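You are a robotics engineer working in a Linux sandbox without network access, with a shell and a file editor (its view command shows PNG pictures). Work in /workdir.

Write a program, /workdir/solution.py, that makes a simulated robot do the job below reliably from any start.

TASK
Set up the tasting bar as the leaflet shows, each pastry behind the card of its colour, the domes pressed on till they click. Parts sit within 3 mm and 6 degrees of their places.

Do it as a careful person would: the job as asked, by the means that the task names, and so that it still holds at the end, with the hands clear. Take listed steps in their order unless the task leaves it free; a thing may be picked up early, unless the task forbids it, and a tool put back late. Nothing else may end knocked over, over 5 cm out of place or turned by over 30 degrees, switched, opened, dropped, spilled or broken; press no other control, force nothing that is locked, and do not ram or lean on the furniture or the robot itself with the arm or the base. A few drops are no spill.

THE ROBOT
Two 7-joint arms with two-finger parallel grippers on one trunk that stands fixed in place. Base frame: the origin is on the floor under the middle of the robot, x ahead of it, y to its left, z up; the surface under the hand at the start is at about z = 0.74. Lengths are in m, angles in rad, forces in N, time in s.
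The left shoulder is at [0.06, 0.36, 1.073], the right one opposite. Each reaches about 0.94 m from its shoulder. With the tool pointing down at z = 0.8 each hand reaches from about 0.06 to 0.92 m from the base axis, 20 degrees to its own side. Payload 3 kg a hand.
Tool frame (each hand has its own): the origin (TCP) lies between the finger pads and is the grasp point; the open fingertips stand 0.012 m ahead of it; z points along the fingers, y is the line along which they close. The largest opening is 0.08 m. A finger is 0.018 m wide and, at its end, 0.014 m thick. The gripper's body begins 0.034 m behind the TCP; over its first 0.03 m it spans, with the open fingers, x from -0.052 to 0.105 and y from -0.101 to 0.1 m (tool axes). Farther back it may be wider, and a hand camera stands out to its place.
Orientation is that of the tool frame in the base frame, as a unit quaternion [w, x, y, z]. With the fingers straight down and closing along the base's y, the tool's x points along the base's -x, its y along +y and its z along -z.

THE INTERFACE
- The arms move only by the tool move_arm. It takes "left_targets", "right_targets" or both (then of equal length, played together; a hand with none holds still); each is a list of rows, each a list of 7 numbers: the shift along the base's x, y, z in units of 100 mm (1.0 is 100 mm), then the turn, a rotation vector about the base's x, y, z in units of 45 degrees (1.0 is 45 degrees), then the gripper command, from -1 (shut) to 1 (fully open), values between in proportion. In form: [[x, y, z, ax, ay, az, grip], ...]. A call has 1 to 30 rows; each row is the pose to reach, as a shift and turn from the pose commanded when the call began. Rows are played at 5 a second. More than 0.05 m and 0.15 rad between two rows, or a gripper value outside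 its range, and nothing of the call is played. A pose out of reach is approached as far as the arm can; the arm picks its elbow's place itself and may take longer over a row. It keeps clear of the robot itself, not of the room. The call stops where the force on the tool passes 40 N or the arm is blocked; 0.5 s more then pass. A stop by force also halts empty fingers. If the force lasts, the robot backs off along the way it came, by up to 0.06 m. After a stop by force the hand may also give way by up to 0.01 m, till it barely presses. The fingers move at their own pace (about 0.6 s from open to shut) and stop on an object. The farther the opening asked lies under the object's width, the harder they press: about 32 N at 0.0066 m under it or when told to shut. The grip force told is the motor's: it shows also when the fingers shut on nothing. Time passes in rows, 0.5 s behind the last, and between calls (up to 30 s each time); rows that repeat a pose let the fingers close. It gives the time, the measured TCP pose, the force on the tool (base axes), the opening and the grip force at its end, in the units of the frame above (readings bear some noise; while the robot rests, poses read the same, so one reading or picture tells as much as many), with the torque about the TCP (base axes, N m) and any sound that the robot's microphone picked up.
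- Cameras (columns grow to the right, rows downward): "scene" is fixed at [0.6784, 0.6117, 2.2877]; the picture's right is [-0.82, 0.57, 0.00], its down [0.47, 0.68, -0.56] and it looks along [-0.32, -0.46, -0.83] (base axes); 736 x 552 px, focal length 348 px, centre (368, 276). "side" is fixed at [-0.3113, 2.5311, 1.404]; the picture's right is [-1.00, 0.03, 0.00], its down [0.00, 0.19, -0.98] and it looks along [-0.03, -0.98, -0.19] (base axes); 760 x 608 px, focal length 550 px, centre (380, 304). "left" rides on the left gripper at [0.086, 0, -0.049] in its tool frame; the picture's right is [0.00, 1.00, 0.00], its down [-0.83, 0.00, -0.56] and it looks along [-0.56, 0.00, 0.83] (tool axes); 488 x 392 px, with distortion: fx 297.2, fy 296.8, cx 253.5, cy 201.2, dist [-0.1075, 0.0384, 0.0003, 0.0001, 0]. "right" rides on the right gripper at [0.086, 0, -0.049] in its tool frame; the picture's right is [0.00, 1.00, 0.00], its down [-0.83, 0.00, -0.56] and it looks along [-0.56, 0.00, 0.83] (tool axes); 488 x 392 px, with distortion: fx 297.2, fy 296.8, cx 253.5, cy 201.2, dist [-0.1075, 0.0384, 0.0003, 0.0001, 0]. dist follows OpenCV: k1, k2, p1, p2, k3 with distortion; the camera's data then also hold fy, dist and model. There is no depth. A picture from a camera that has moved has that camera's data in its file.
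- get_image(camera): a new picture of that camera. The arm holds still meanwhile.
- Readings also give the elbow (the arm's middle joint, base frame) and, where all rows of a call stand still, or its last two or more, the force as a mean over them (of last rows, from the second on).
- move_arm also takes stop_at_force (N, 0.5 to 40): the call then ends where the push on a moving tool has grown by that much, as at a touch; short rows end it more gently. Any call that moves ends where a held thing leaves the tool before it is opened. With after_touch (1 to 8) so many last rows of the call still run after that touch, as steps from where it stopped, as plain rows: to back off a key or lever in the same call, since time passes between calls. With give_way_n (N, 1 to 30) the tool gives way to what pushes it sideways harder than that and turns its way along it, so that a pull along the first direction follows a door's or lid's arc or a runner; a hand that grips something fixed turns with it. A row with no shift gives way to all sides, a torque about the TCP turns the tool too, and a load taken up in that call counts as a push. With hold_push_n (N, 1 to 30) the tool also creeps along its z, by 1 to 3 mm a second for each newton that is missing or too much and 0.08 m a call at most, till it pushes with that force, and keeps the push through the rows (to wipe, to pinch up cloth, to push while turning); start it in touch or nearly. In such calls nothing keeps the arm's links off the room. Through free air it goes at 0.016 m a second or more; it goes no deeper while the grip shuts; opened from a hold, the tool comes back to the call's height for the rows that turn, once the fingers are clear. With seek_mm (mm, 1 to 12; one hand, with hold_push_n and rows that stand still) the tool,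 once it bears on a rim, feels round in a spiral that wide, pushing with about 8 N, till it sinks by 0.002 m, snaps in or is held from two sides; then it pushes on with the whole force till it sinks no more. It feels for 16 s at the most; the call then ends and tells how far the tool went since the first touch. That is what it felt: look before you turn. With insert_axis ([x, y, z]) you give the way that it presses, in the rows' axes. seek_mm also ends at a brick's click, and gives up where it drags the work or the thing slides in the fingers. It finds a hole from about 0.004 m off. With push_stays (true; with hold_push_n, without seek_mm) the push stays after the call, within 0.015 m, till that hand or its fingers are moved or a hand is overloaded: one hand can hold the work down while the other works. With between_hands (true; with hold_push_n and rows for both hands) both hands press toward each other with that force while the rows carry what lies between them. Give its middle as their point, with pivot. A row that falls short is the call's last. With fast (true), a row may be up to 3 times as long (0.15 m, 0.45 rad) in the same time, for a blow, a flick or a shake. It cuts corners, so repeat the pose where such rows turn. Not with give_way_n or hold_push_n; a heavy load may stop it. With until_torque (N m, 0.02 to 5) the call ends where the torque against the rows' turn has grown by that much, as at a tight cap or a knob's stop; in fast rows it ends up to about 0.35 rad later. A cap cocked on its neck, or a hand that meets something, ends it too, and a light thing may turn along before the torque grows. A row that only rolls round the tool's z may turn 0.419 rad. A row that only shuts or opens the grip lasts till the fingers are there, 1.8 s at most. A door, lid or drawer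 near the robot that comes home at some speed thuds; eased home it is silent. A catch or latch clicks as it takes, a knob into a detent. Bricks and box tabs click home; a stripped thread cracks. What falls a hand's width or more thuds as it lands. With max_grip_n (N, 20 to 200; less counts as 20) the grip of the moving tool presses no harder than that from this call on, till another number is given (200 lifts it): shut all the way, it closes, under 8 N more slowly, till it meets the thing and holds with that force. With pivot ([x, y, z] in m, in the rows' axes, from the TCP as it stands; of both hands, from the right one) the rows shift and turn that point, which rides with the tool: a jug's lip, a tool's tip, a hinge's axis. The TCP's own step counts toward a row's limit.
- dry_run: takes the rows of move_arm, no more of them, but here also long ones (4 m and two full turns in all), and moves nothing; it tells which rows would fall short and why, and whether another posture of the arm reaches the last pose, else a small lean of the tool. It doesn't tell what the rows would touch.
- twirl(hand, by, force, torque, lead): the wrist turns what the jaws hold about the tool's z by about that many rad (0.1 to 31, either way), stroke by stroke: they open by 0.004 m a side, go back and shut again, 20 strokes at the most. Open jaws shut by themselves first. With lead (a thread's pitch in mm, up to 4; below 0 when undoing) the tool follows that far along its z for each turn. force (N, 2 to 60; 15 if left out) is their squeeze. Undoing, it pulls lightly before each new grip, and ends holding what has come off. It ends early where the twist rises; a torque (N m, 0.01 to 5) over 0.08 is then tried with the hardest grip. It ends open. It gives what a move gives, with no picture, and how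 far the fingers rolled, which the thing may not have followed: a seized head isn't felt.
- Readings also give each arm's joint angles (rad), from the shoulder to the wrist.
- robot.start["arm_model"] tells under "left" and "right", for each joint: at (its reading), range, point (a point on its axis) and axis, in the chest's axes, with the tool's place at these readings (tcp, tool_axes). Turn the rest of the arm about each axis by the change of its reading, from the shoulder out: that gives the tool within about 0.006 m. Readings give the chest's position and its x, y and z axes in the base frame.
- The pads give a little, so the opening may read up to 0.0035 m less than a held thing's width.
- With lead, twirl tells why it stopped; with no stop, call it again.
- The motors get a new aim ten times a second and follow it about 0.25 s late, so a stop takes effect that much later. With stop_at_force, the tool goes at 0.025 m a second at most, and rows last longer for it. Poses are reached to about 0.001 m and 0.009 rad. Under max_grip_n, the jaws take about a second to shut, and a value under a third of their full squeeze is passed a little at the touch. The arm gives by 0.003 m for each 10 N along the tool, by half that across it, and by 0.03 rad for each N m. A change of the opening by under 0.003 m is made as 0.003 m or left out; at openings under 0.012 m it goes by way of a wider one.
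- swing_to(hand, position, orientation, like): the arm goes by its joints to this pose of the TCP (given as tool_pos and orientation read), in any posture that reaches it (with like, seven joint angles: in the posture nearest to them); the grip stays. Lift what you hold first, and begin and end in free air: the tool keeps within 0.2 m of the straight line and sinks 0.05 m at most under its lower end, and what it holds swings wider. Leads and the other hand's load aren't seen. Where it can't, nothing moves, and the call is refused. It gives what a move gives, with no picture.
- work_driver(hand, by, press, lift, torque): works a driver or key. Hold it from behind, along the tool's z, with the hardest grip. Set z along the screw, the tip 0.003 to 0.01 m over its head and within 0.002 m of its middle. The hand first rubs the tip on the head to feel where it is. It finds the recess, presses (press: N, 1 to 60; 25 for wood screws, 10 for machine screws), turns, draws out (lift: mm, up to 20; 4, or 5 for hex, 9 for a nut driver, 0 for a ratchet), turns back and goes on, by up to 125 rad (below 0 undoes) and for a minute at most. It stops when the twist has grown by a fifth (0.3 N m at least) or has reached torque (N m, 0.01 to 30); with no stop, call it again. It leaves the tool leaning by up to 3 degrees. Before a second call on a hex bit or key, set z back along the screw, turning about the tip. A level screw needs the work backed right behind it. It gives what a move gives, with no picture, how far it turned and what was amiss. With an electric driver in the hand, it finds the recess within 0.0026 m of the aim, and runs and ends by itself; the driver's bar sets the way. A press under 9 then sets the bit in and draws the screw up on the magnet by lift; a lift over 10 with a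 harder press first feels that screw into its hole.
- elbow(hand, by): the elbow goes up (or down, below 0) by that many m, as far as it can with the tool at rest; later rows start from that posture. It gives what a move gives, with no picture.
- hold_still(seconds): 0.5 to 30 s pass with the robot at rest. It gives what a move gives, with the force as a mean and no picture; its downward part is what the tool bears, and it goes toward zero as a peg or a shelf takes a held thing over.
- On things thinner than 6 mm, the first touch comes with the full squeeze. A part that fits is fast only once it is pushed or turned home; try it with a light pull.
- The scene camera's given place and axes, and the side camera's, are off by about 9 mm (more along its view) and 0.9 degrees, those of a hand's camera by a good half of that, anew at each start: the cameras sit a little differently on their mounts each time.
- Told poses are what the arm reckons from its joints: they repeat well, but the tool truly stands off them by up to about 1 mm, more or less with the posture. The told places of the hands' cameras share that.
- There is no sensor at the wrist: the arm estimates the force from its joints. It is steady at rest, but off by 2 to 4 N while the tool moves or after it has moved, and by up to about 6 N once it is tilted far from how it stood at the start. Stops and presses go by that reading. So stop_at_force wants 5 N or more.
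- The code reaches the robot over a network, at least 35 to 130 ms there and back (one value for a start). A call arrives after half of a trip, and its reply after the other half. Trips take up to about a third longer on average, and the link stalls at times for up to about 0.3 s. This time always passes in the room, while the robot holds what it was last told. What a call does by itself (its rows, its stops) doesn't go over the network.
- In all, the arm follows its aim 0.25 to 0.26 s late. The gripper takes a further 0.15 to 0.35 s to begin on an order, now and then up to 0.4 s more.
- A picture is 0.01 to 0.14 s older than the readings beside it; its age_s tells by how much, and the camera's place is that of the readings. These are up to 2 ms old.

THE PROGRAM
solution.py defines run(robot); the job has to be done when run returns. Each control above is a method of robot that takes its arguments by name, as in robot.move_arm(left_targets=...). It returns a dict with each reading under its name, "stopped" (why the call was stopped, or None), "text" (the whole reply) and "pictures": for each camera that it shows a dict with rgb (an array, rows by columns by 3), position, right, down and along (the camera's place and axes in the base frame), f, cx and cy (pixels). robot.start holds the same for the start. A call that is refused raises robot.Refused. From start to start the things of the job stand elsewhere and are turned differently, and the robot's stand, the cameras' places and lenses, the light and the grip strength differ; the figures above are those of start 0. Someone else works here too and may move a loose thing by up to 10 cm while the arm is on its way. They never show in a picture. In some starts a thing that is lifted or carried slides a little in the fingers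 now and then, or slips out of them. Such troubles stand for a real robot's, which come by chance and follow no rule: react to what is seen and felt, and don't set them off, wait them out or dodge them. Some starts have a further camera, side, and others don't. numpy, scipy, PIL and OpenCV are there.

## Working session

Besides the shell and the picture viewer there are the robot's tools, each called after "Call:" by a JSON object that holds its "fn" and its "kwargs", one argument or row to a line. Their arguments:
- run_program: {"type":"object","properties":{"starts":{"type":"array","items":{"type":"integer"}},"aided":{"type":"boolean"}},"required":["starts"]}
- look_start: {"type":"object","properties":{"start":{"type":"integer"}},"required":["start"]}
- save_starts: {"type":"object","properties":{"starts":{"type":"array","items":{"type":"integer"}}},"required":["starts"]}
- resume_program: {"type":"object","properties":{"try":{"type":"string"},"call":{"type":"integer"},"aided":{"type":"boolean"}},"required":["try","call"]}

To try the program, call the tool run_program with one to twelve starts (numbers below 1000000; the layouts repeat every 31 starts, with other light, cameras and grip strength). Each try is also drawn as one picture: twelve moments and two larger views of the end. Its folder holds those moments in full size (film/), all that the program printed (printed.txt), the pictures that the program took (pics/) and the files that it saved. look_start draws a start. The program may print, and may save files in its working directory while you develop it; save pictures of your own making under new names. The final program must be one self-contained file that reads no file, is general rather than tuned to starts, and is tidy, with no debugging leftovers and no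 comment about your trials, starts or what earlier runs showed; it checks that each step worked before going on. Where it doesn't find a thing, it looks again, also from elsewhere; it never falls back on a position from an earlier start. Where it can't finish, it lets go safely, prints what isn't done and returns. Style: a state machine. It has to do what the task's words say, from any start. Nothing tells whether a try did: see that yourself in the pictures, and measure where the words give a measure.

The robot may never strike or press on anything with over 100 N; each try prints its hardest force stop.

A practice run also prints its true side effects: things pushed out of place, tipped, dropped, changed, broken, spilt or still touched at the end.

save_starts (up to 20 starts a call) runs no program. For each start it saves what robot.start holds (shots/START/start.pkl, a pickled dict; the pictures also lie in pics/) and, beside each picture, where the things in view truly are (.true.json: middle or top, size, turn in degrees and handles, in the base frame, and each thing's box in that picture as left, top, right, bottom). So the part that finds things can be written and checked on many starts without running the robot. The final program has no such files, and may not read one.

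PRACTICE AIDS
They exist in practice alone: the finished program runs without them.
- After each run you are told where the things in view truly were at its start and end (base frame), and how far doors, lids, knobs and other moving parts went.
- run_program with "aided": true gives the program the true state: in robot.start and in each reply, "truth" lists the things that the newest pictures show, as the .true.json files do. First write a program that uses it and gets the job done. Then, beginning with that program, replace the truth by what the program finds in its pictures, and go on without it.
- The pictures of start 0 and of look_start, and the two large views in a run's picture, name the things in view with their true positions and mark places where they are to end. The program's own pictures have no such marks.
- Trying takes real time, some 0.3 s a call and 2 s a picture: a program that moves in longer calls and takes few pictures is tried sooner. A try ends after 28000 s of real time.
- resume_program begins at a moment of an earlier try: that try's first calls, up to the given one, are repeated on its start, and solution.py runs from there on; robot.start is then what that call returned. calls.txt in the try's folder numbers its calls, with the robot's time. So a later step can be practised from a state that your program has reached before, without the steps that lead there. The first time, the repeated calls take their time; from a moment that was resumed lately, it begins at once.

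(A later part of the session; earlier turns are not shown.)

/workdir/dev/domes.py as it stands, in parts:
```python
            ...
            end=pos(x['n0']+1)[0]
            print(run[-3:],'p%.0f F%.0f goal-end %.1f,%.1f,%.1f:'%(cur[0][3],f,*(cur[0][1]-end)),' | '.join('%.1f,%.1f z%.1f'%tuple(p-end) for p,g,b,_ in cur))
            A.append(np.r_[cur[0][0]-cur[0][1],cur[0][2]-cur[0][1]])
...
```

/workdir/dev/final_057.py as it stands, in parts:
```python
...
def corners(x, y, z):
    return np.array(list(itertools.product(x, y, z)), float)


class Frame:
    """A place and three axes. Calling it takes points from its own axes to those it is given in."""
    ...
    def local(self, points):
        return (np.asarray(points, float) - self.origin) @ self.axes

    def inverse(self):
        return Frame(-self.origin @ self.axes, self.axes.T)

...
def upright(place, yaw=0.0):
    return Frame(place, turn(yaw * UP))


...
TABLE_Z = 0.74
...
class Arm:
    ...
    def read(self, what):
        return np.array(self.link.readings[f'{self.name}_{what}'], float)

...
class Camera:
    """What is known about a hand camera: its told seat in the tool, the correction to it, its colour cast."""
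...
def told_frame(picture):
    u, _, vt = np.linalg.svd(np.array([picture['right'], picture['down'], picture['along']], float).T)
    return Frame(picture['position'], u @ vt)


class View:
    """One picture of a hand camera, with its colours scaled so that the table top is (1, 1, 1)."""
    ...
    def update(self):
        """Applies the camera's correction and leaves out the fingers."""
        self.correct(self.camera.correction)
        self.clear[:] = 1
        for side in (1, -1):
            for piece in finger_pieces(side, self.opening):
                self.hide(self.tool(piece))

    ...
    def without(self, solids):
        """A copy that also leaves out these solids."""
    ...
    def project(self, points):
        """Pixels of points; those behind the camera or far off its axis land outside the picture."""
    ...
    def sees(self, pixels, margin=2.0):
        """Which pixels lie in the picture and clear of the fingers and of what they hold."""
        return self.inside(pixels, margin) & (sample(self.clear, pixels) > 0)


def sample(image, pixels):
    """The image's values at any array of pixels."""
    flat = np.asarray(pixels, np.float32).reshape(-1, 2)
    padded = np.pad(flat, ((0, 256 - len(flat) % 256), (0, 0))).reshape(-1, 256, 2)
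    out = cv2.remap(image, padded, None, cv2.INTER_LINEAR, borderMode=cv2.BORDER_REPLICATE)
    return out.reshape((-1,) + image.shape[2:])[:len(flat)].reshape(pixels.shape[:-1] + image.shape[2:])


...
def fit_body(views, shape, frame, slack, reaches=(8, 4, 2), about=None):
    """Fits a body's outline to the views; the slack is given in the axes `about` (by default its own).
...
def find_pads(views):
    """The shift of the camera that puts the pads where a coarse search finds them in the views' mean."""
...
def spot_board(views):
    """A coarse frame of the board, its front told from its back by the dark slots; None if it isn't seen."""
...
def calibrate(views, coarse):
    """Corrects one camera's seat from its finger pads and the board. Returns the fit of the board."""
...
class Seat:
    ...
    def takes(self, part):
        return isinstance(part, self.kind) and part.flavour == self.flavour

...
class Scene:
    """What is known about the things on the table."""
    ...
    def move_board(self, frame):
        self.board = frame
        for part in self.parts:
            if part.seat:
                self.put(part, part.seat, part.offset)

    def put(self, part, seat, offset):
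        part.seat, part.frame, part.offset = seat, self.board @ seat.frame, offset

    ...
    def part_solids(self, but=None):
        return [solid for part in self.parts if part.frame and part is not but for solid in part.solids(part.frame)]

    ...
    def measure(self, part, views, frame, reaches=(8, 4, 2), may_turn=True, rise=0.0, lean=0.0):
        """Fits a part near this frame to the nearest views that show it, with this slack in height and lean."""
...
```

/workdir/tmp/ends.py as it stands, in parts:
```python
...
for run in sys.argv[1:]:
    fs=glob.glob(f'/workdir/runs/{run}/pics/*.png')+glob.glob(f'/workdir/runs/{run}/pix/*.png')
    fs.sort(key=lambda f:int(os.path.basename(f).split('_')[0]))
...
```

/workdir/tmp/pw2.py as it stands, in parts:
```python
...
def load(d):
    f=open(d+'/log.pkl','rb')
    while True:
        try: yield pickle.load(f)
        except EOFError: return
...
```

View /workdir/tmp/a.png

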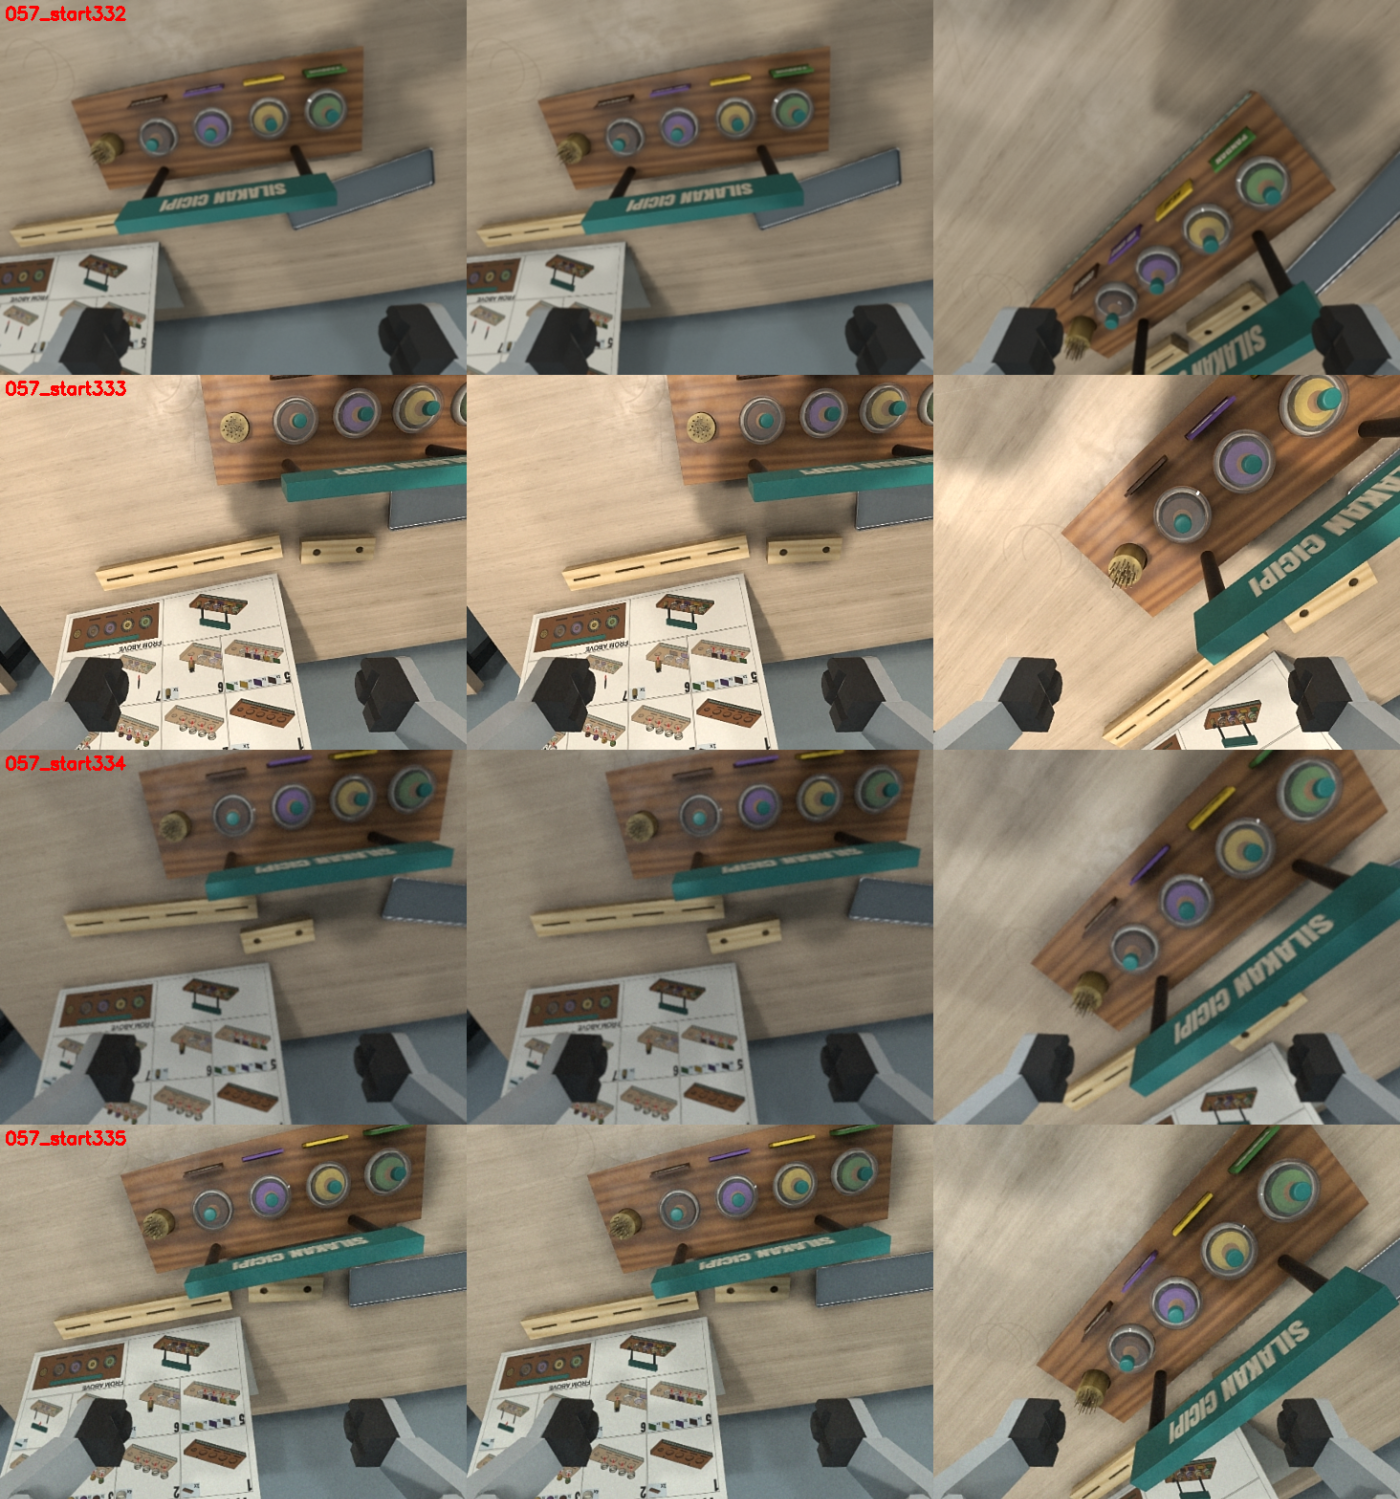

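```bash
cd /workdir; cat runs/057_start332/pix/776_right.json; ls runs/057_start332/pix | head -14; cat > tmp/dm.py <<'E'
"dm.py RUN.. : domes and pot measured in the last survey of a run without a log; crops -> tmp/a.png"
import sys,glob,os,json,re
src=open('/workdir/dev/final_057.py').read(); exec(src)
SEAT=Frame((0.086,0,-0.049),np.array([[0,1,0],[-0.829,0,-0.559],[-0.559,0,0.829]]).T)
def pic(f):
    d=json.load(open(f[:-4]+'.json')); d['rgb']=cv2.imread(f)[:,:,::-1].copy(); return d
tiles=[]
for run in sys.argv[1:]:
    fs=sorted([f for f in glob.glob(f'/workdir/runs/{run}/pix/*.png') if not os.path.basename(f).startswith('000')],key=lambda f:int(os.path.basename(f).split('_')[0]))
    cams={}
    def view(f):
        p=pic(f); n=f[:-4].split('_')[-1]
        if n not in cams: cams[n]=Camera(p,told_frame(p)@SEAT.inverse())
        v=View(p,cams[n],0.08); v.rgb=p['rgb']; return v
    first=[view(f) for f in fs[:12]]
    own=[[v for v in first if v.camera is c] for c in cams.values()]
    for vs in own:
        vs[0].camera.correction[:3]=find_pads(vs)
        for v in vs: v.update()
    coarse=spot_board(first); fits=[calibrate(vs,coarse) for vs in own]
    sc=Scene(); sc.board=upright((*fits[0].frame.origin[:2],TABLE_Z),fits[0].frame.yaw)
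    for seat in sc.seats: sc.put(next(p for p in sc.parts if seat.takes(p) and not p.seat),seat,None)
    last=[view(f) for f in fs[-12:]]; o=[]
    for c in cams.values():
        vs=[v for v in last if v.camera is c]
        b=fit_body([v.without(sc.part_solids()) for v in vs],board_outline,sc.board,(.01,.01,.003,0,0,.05),(6,3,2)).frame; sc.move_board(b); row=[]
        for p in sc.parts:
            if isinstance(p,(Dome,Pot)):
                f=sc.measure(p,vs,p.frame,(6,3,2),rise=0.005); row.append(np.r_[(b.local(f.frame.origin)-p.seat.frame.origin)*1e3,f.count*f.share])
        o.append(row)
    o=np.array(o); m=(o[...,:3]*o[...,3:]).sum(0)/o[...,3:].sum(0)
    print(run,'pot, domes (x,y,z mm):',' | '.join('%.1f,%.1f,%.1f'%tuple(e) for e in m))
    pts=sc.board(corners((-.2,.2),(-.075,.075),(.03,.08)))
    v=max(last,key=lambda v:(v.sees(v.project(pts)).sum(),-np.linalg.norm(v.place-sc.board.origin)))
    u,w=np.meshgrid(np.linspace(-.23,.23,690),np.linspace(.13,-.1,345))
    t=sample(v.rgb,v.project(sc.board(np.dstack([u,w,0*u+.045]))))[:,:,::-1].copy(); cv2.putText(t,run,(5,20),0,.6,(0,0,255),2); tiles.append(t)
cv2.imwrite('/workdir/tmp/a.png',np.vstack([np.hstack(tiles[i:i+2]) for i in range(0,len(tiles),2)]))
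E
python3 tmp/dm.py $(cd runs; ls -d 057_*)
```

```text
{"position": [0.5461, 0.0552, 1.0635], "right": [0.7065, 0.7077, 0.004], "down": [0.6445, -0.6457, 0.4096], "along": [0.2925, -0.2868, -0.9122], "f": 297.2, "cx": 253.5, "cy": 201.2, "fy": 296.8, "dist": [-0.1075, 0.0384, 0.0003, 0.0001, 0], "model": "radial", "age_s": 0.015}000_left.json
000_left.png
000_right.json
000_right.png
000_scene.json
000_scene.png
000_side.json
000_side.png
010_left.json
010_left.png
014_left.json
014_left.png
017_left.json
017_left.png
057_start332 pot, domes (x,y,z mm): -1.0,0.2,2.0 | -0.6,0.4,-1.8 | -1.4,-0.4,-1.6 | -1.3,-0.5,-1.0 | -0.4,-0.2,-1.2
057_start333 pot, domes (x,y,z mm): -0.2,-0.4,1.0 | -0.0,0.8,-1.5 | 0.2,0.5,-1.2 | -0.2,-0.3,-1.0 | -1.0,-0.2,-0.7
057_start334 pot, domes (x,y,z mm): -0.2,0.7,1.6 | 0.5,-0.5,-0.9 | -0.8,0.4,-1.1 | -1.0,0.1,-1.3 | -0.9,0.7,-1.3
057_start335 pot, domes (x,y,z mm): 0.2,0.2,1.1 | 0.4,-0.2,-0.8 | 0.6,0.6,-1.3 | 0.4,-0.1,-1.0 | 0.7,0.4,-1.1
057_start336 pot, domes (x,y,z mm): -0.3,-0.3,1.2 | 0.2,0.0,-1.7 | -1.2,-0.1,-1.3 | 0.3,0.0,-0.9 | -0.3,-0.5,-0.8
057_start337 pot, domes (x,y,z mm): -0.1,0.2,1.3 | -0.7,-0.2,-1.7 | -0.3,-0.4,-2.1 | 0.5,-0.0,-1.2 | -0.7,0.8,-1.0
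057_start338 pot, domes (x,y,z mm): 0.5,0.4,1.2 | 0.2,-0.5,-1.2 | 0.1,-0.5,-0.9 | -0.0,-0.5,-1.0 | 0.2,0.0,-0.8
057_start339 pot, domes (x,y,z mm): -0.3,0.2,0.4 | -0.5,-0.7,-0.9 | 0.0,0.4,-1.5 | 0.4,0.3,-1.1 | -0.9,-0.5,-1.3
057_start340 pot, domes (x,y,z mm): -0.6,1.0,0.6 | 0.9,0.1,-0.6 | -1.0,0.3,-1.4 | -0.2,0.4,-1.2 | 0.5,0.4,-1.2
057_start341 pot, domes (x,y,z mm): -0.2,0.5,1.2 | -0.1,-0.2,-1.6 | -0.4,-0.5,-1.2 | -0.8,-0.6,-1.3 | -0.2,-0.7,-0.9
057_start342 pot, domes (x,y,z mm): 0.0,0.4,1.3 | -0.2,-0.1,-1.9 | -0.5,0.4,-1.2 | -0.2,-0.2,-1.4 | -0.4,-0.7,-0.7
057_start343 pot, domes (x,y,z mm): -0.1,0.2,0.8 | -0.3,-0.5,-0.8 | 0.3,-0.2,-1.2 | -1.2,-0.2,-0.8 | -0.8,-0.3,-0.6
```

View /workdir/tmp/a.png

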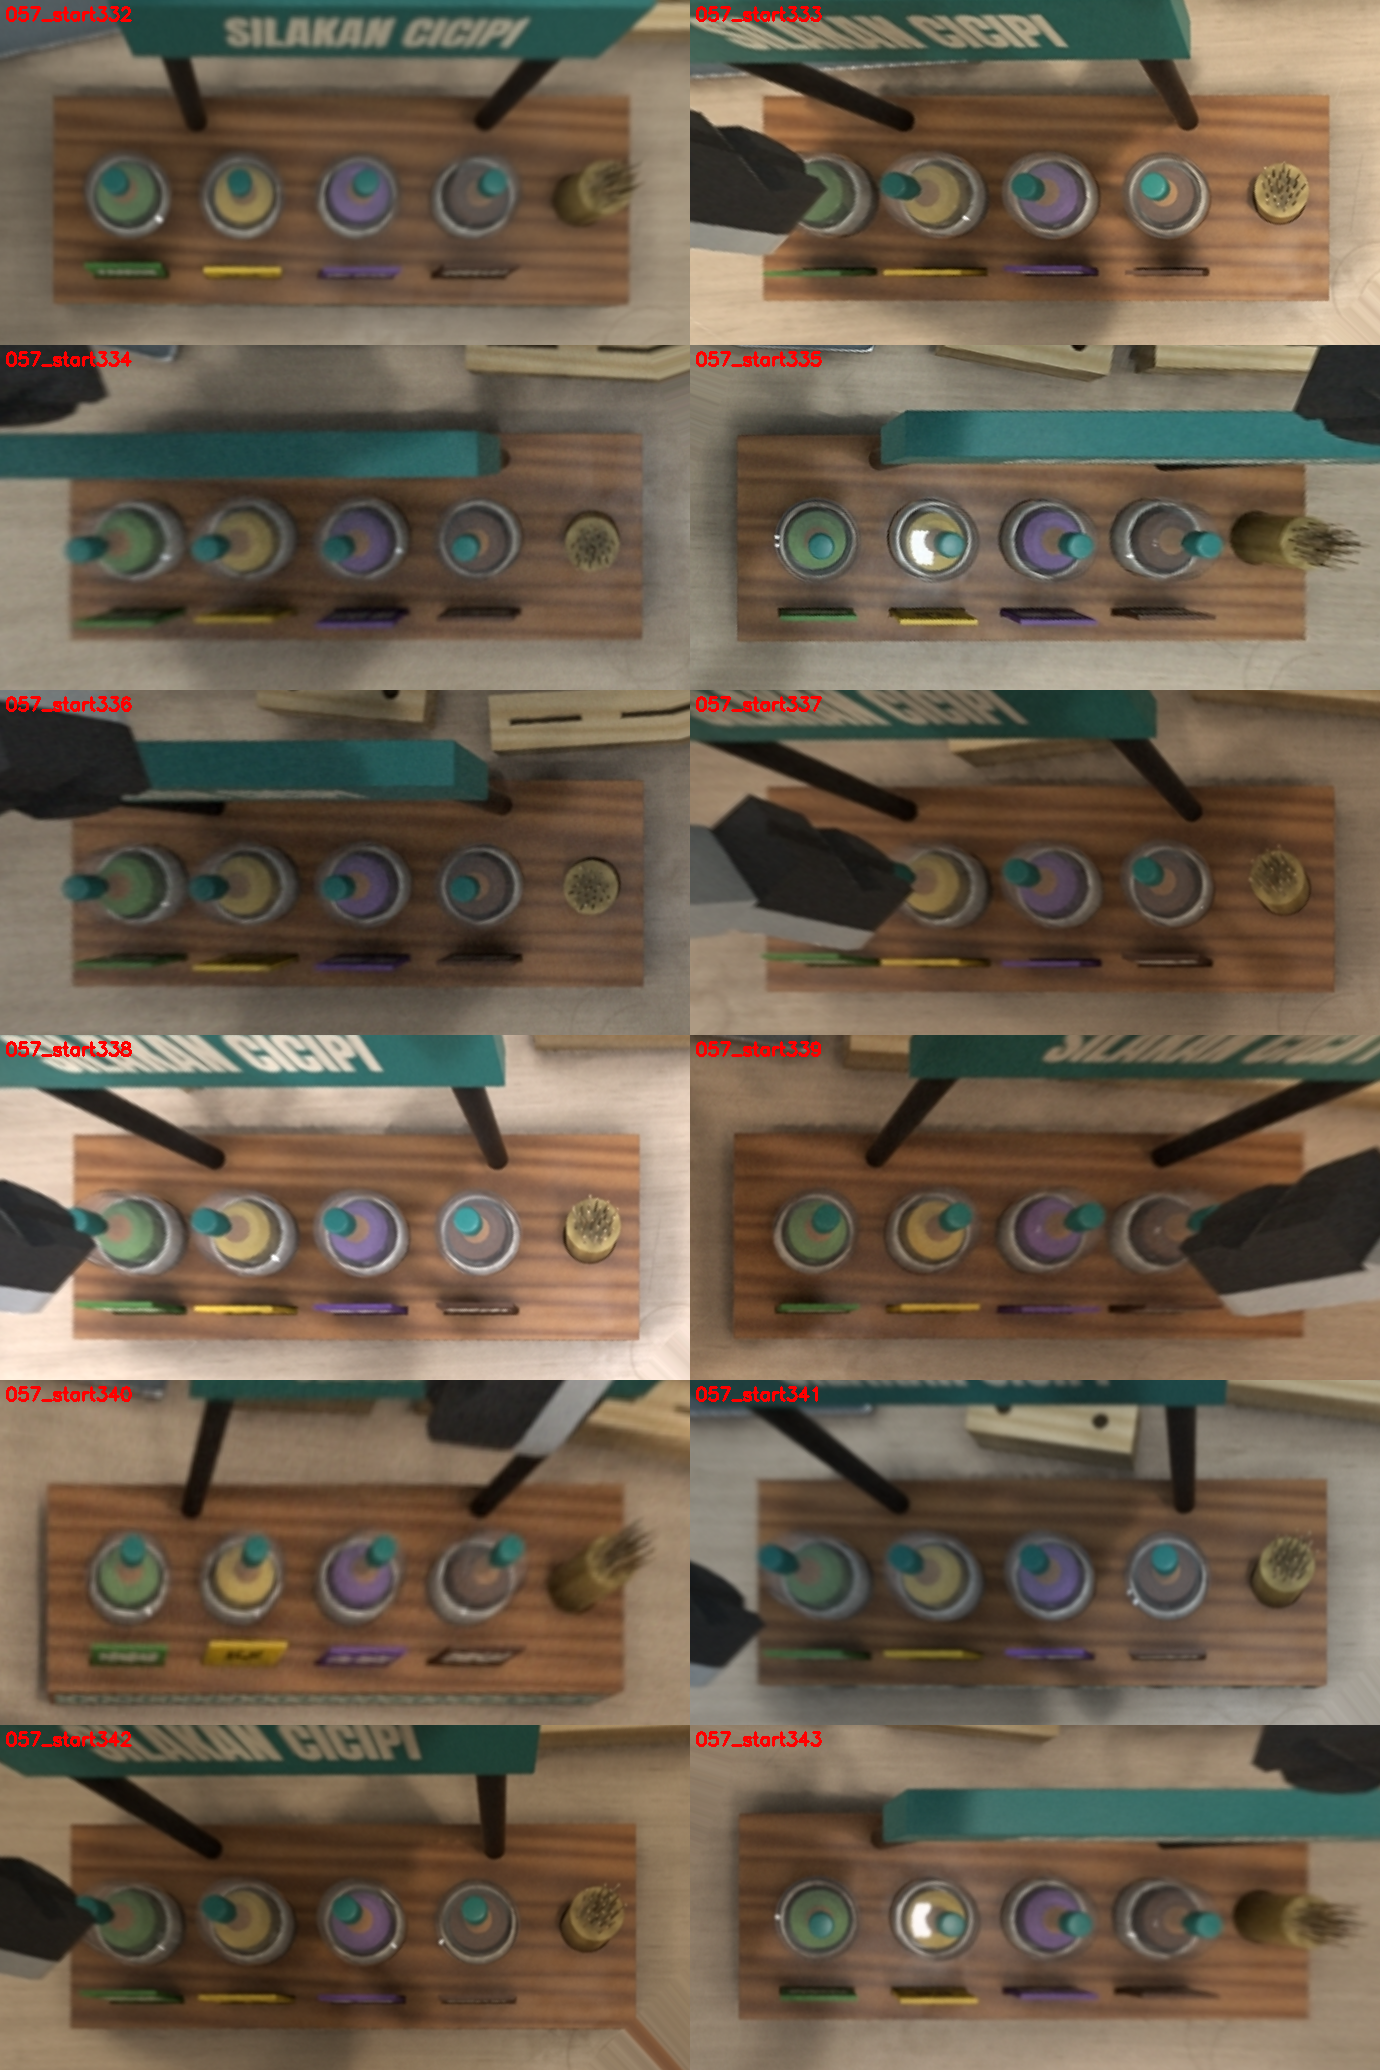

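```bash
cd /workdir; cat > tmp/tr.py <<'E'
"tr.py RUN.. : the last picture before each mid-job survey of a run without a log -> tmp/a.png"
import sys,glob,os,json,cv2,numpy as np
tiles=[]
for run in sys.argv[1:]:
    fs=sorted([f for f in glob.glob(f'/workdir/runs/{run}/pix/*.png') if not os.path.basename(f).startswith('000')],key=lambda f:int(os.path.basename(f).split('_')[0]))
    P=np.array([json.load(open(f[:-4]+'.json'))['position'] for f in fs])
    st=[i for i in range(1,len(fs)) if np.linalg.norm(P[i]-P[0])<0.01][:-1]
    msg=[l.strip() for l in open(f'/workdir/runs/{run}/printed.txt')]
    print(run,msg,[(os.path.basename(fs[i-1]),P[i-1].round(3).tolist()) for i in st])
    for k,i in enumerate(st):
        t=cv2.imread(fs[i-1]); cv2.putText(t,run[-3:]+' '+(msg[k] if k<len(msg) else '?'),(5,20),0,.6,(0,0,255),2); tiles.append(t)
while len(tiles)%3: tiles.append(0*tiles[0])
cv2.imwrite('/workdir/tmp/a.png',np.vstack([np.hstack(tiles[i:i+3]) for i in range(0,len(tiles),3)]))
E
python3 tmp/tr.py $(cd runs; ls -d 057_*)
```

```text
057_start332 ['dome: not where it was'] [('306_right.png', [0.436, -0.492, 0.89])]
057_start333 ['cup: not between the fingers', 'toothpick pot: slipped out'] [('246_left.png', [0.927, 0.075, 0.86]), ('731_right.png', [0.622, -0.135, 0.887])]
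057_start334 [] []
057_start335 ['rod: slipped out', 'dome: slipped out'] [('187_left.png', [0.601, 0.327, 0.916]), ('494_right.png', [0.557, -0.352, 0.916])]
057_start336 ['toothpick pot: slipped out', 'toothpick pot: not where it was'] [('595_right.png', [0.714, -0.175, 0.909]), ('658_right.png', [0.549, -0.16, 0.904])]
057_start337 ['brown pastry: not between the fingers'] [('251_left.png', [0.767, 0.373, 0.807])]
057_start338 [] []
057_start339 ['toothpick pot: not where it was'] [('581_right.png', [0.515, -0.315, 0.879])]
057_start340 [] []
057_start341 ['cup: not between the fingers'] [('072_left.png', [0.538, 0.372, 0.812])]
057_start342 ['toothpick pot: slipped out'] [('603_right.png', [0.465, -0.203, 0.885])]
057_start343 [] []
```

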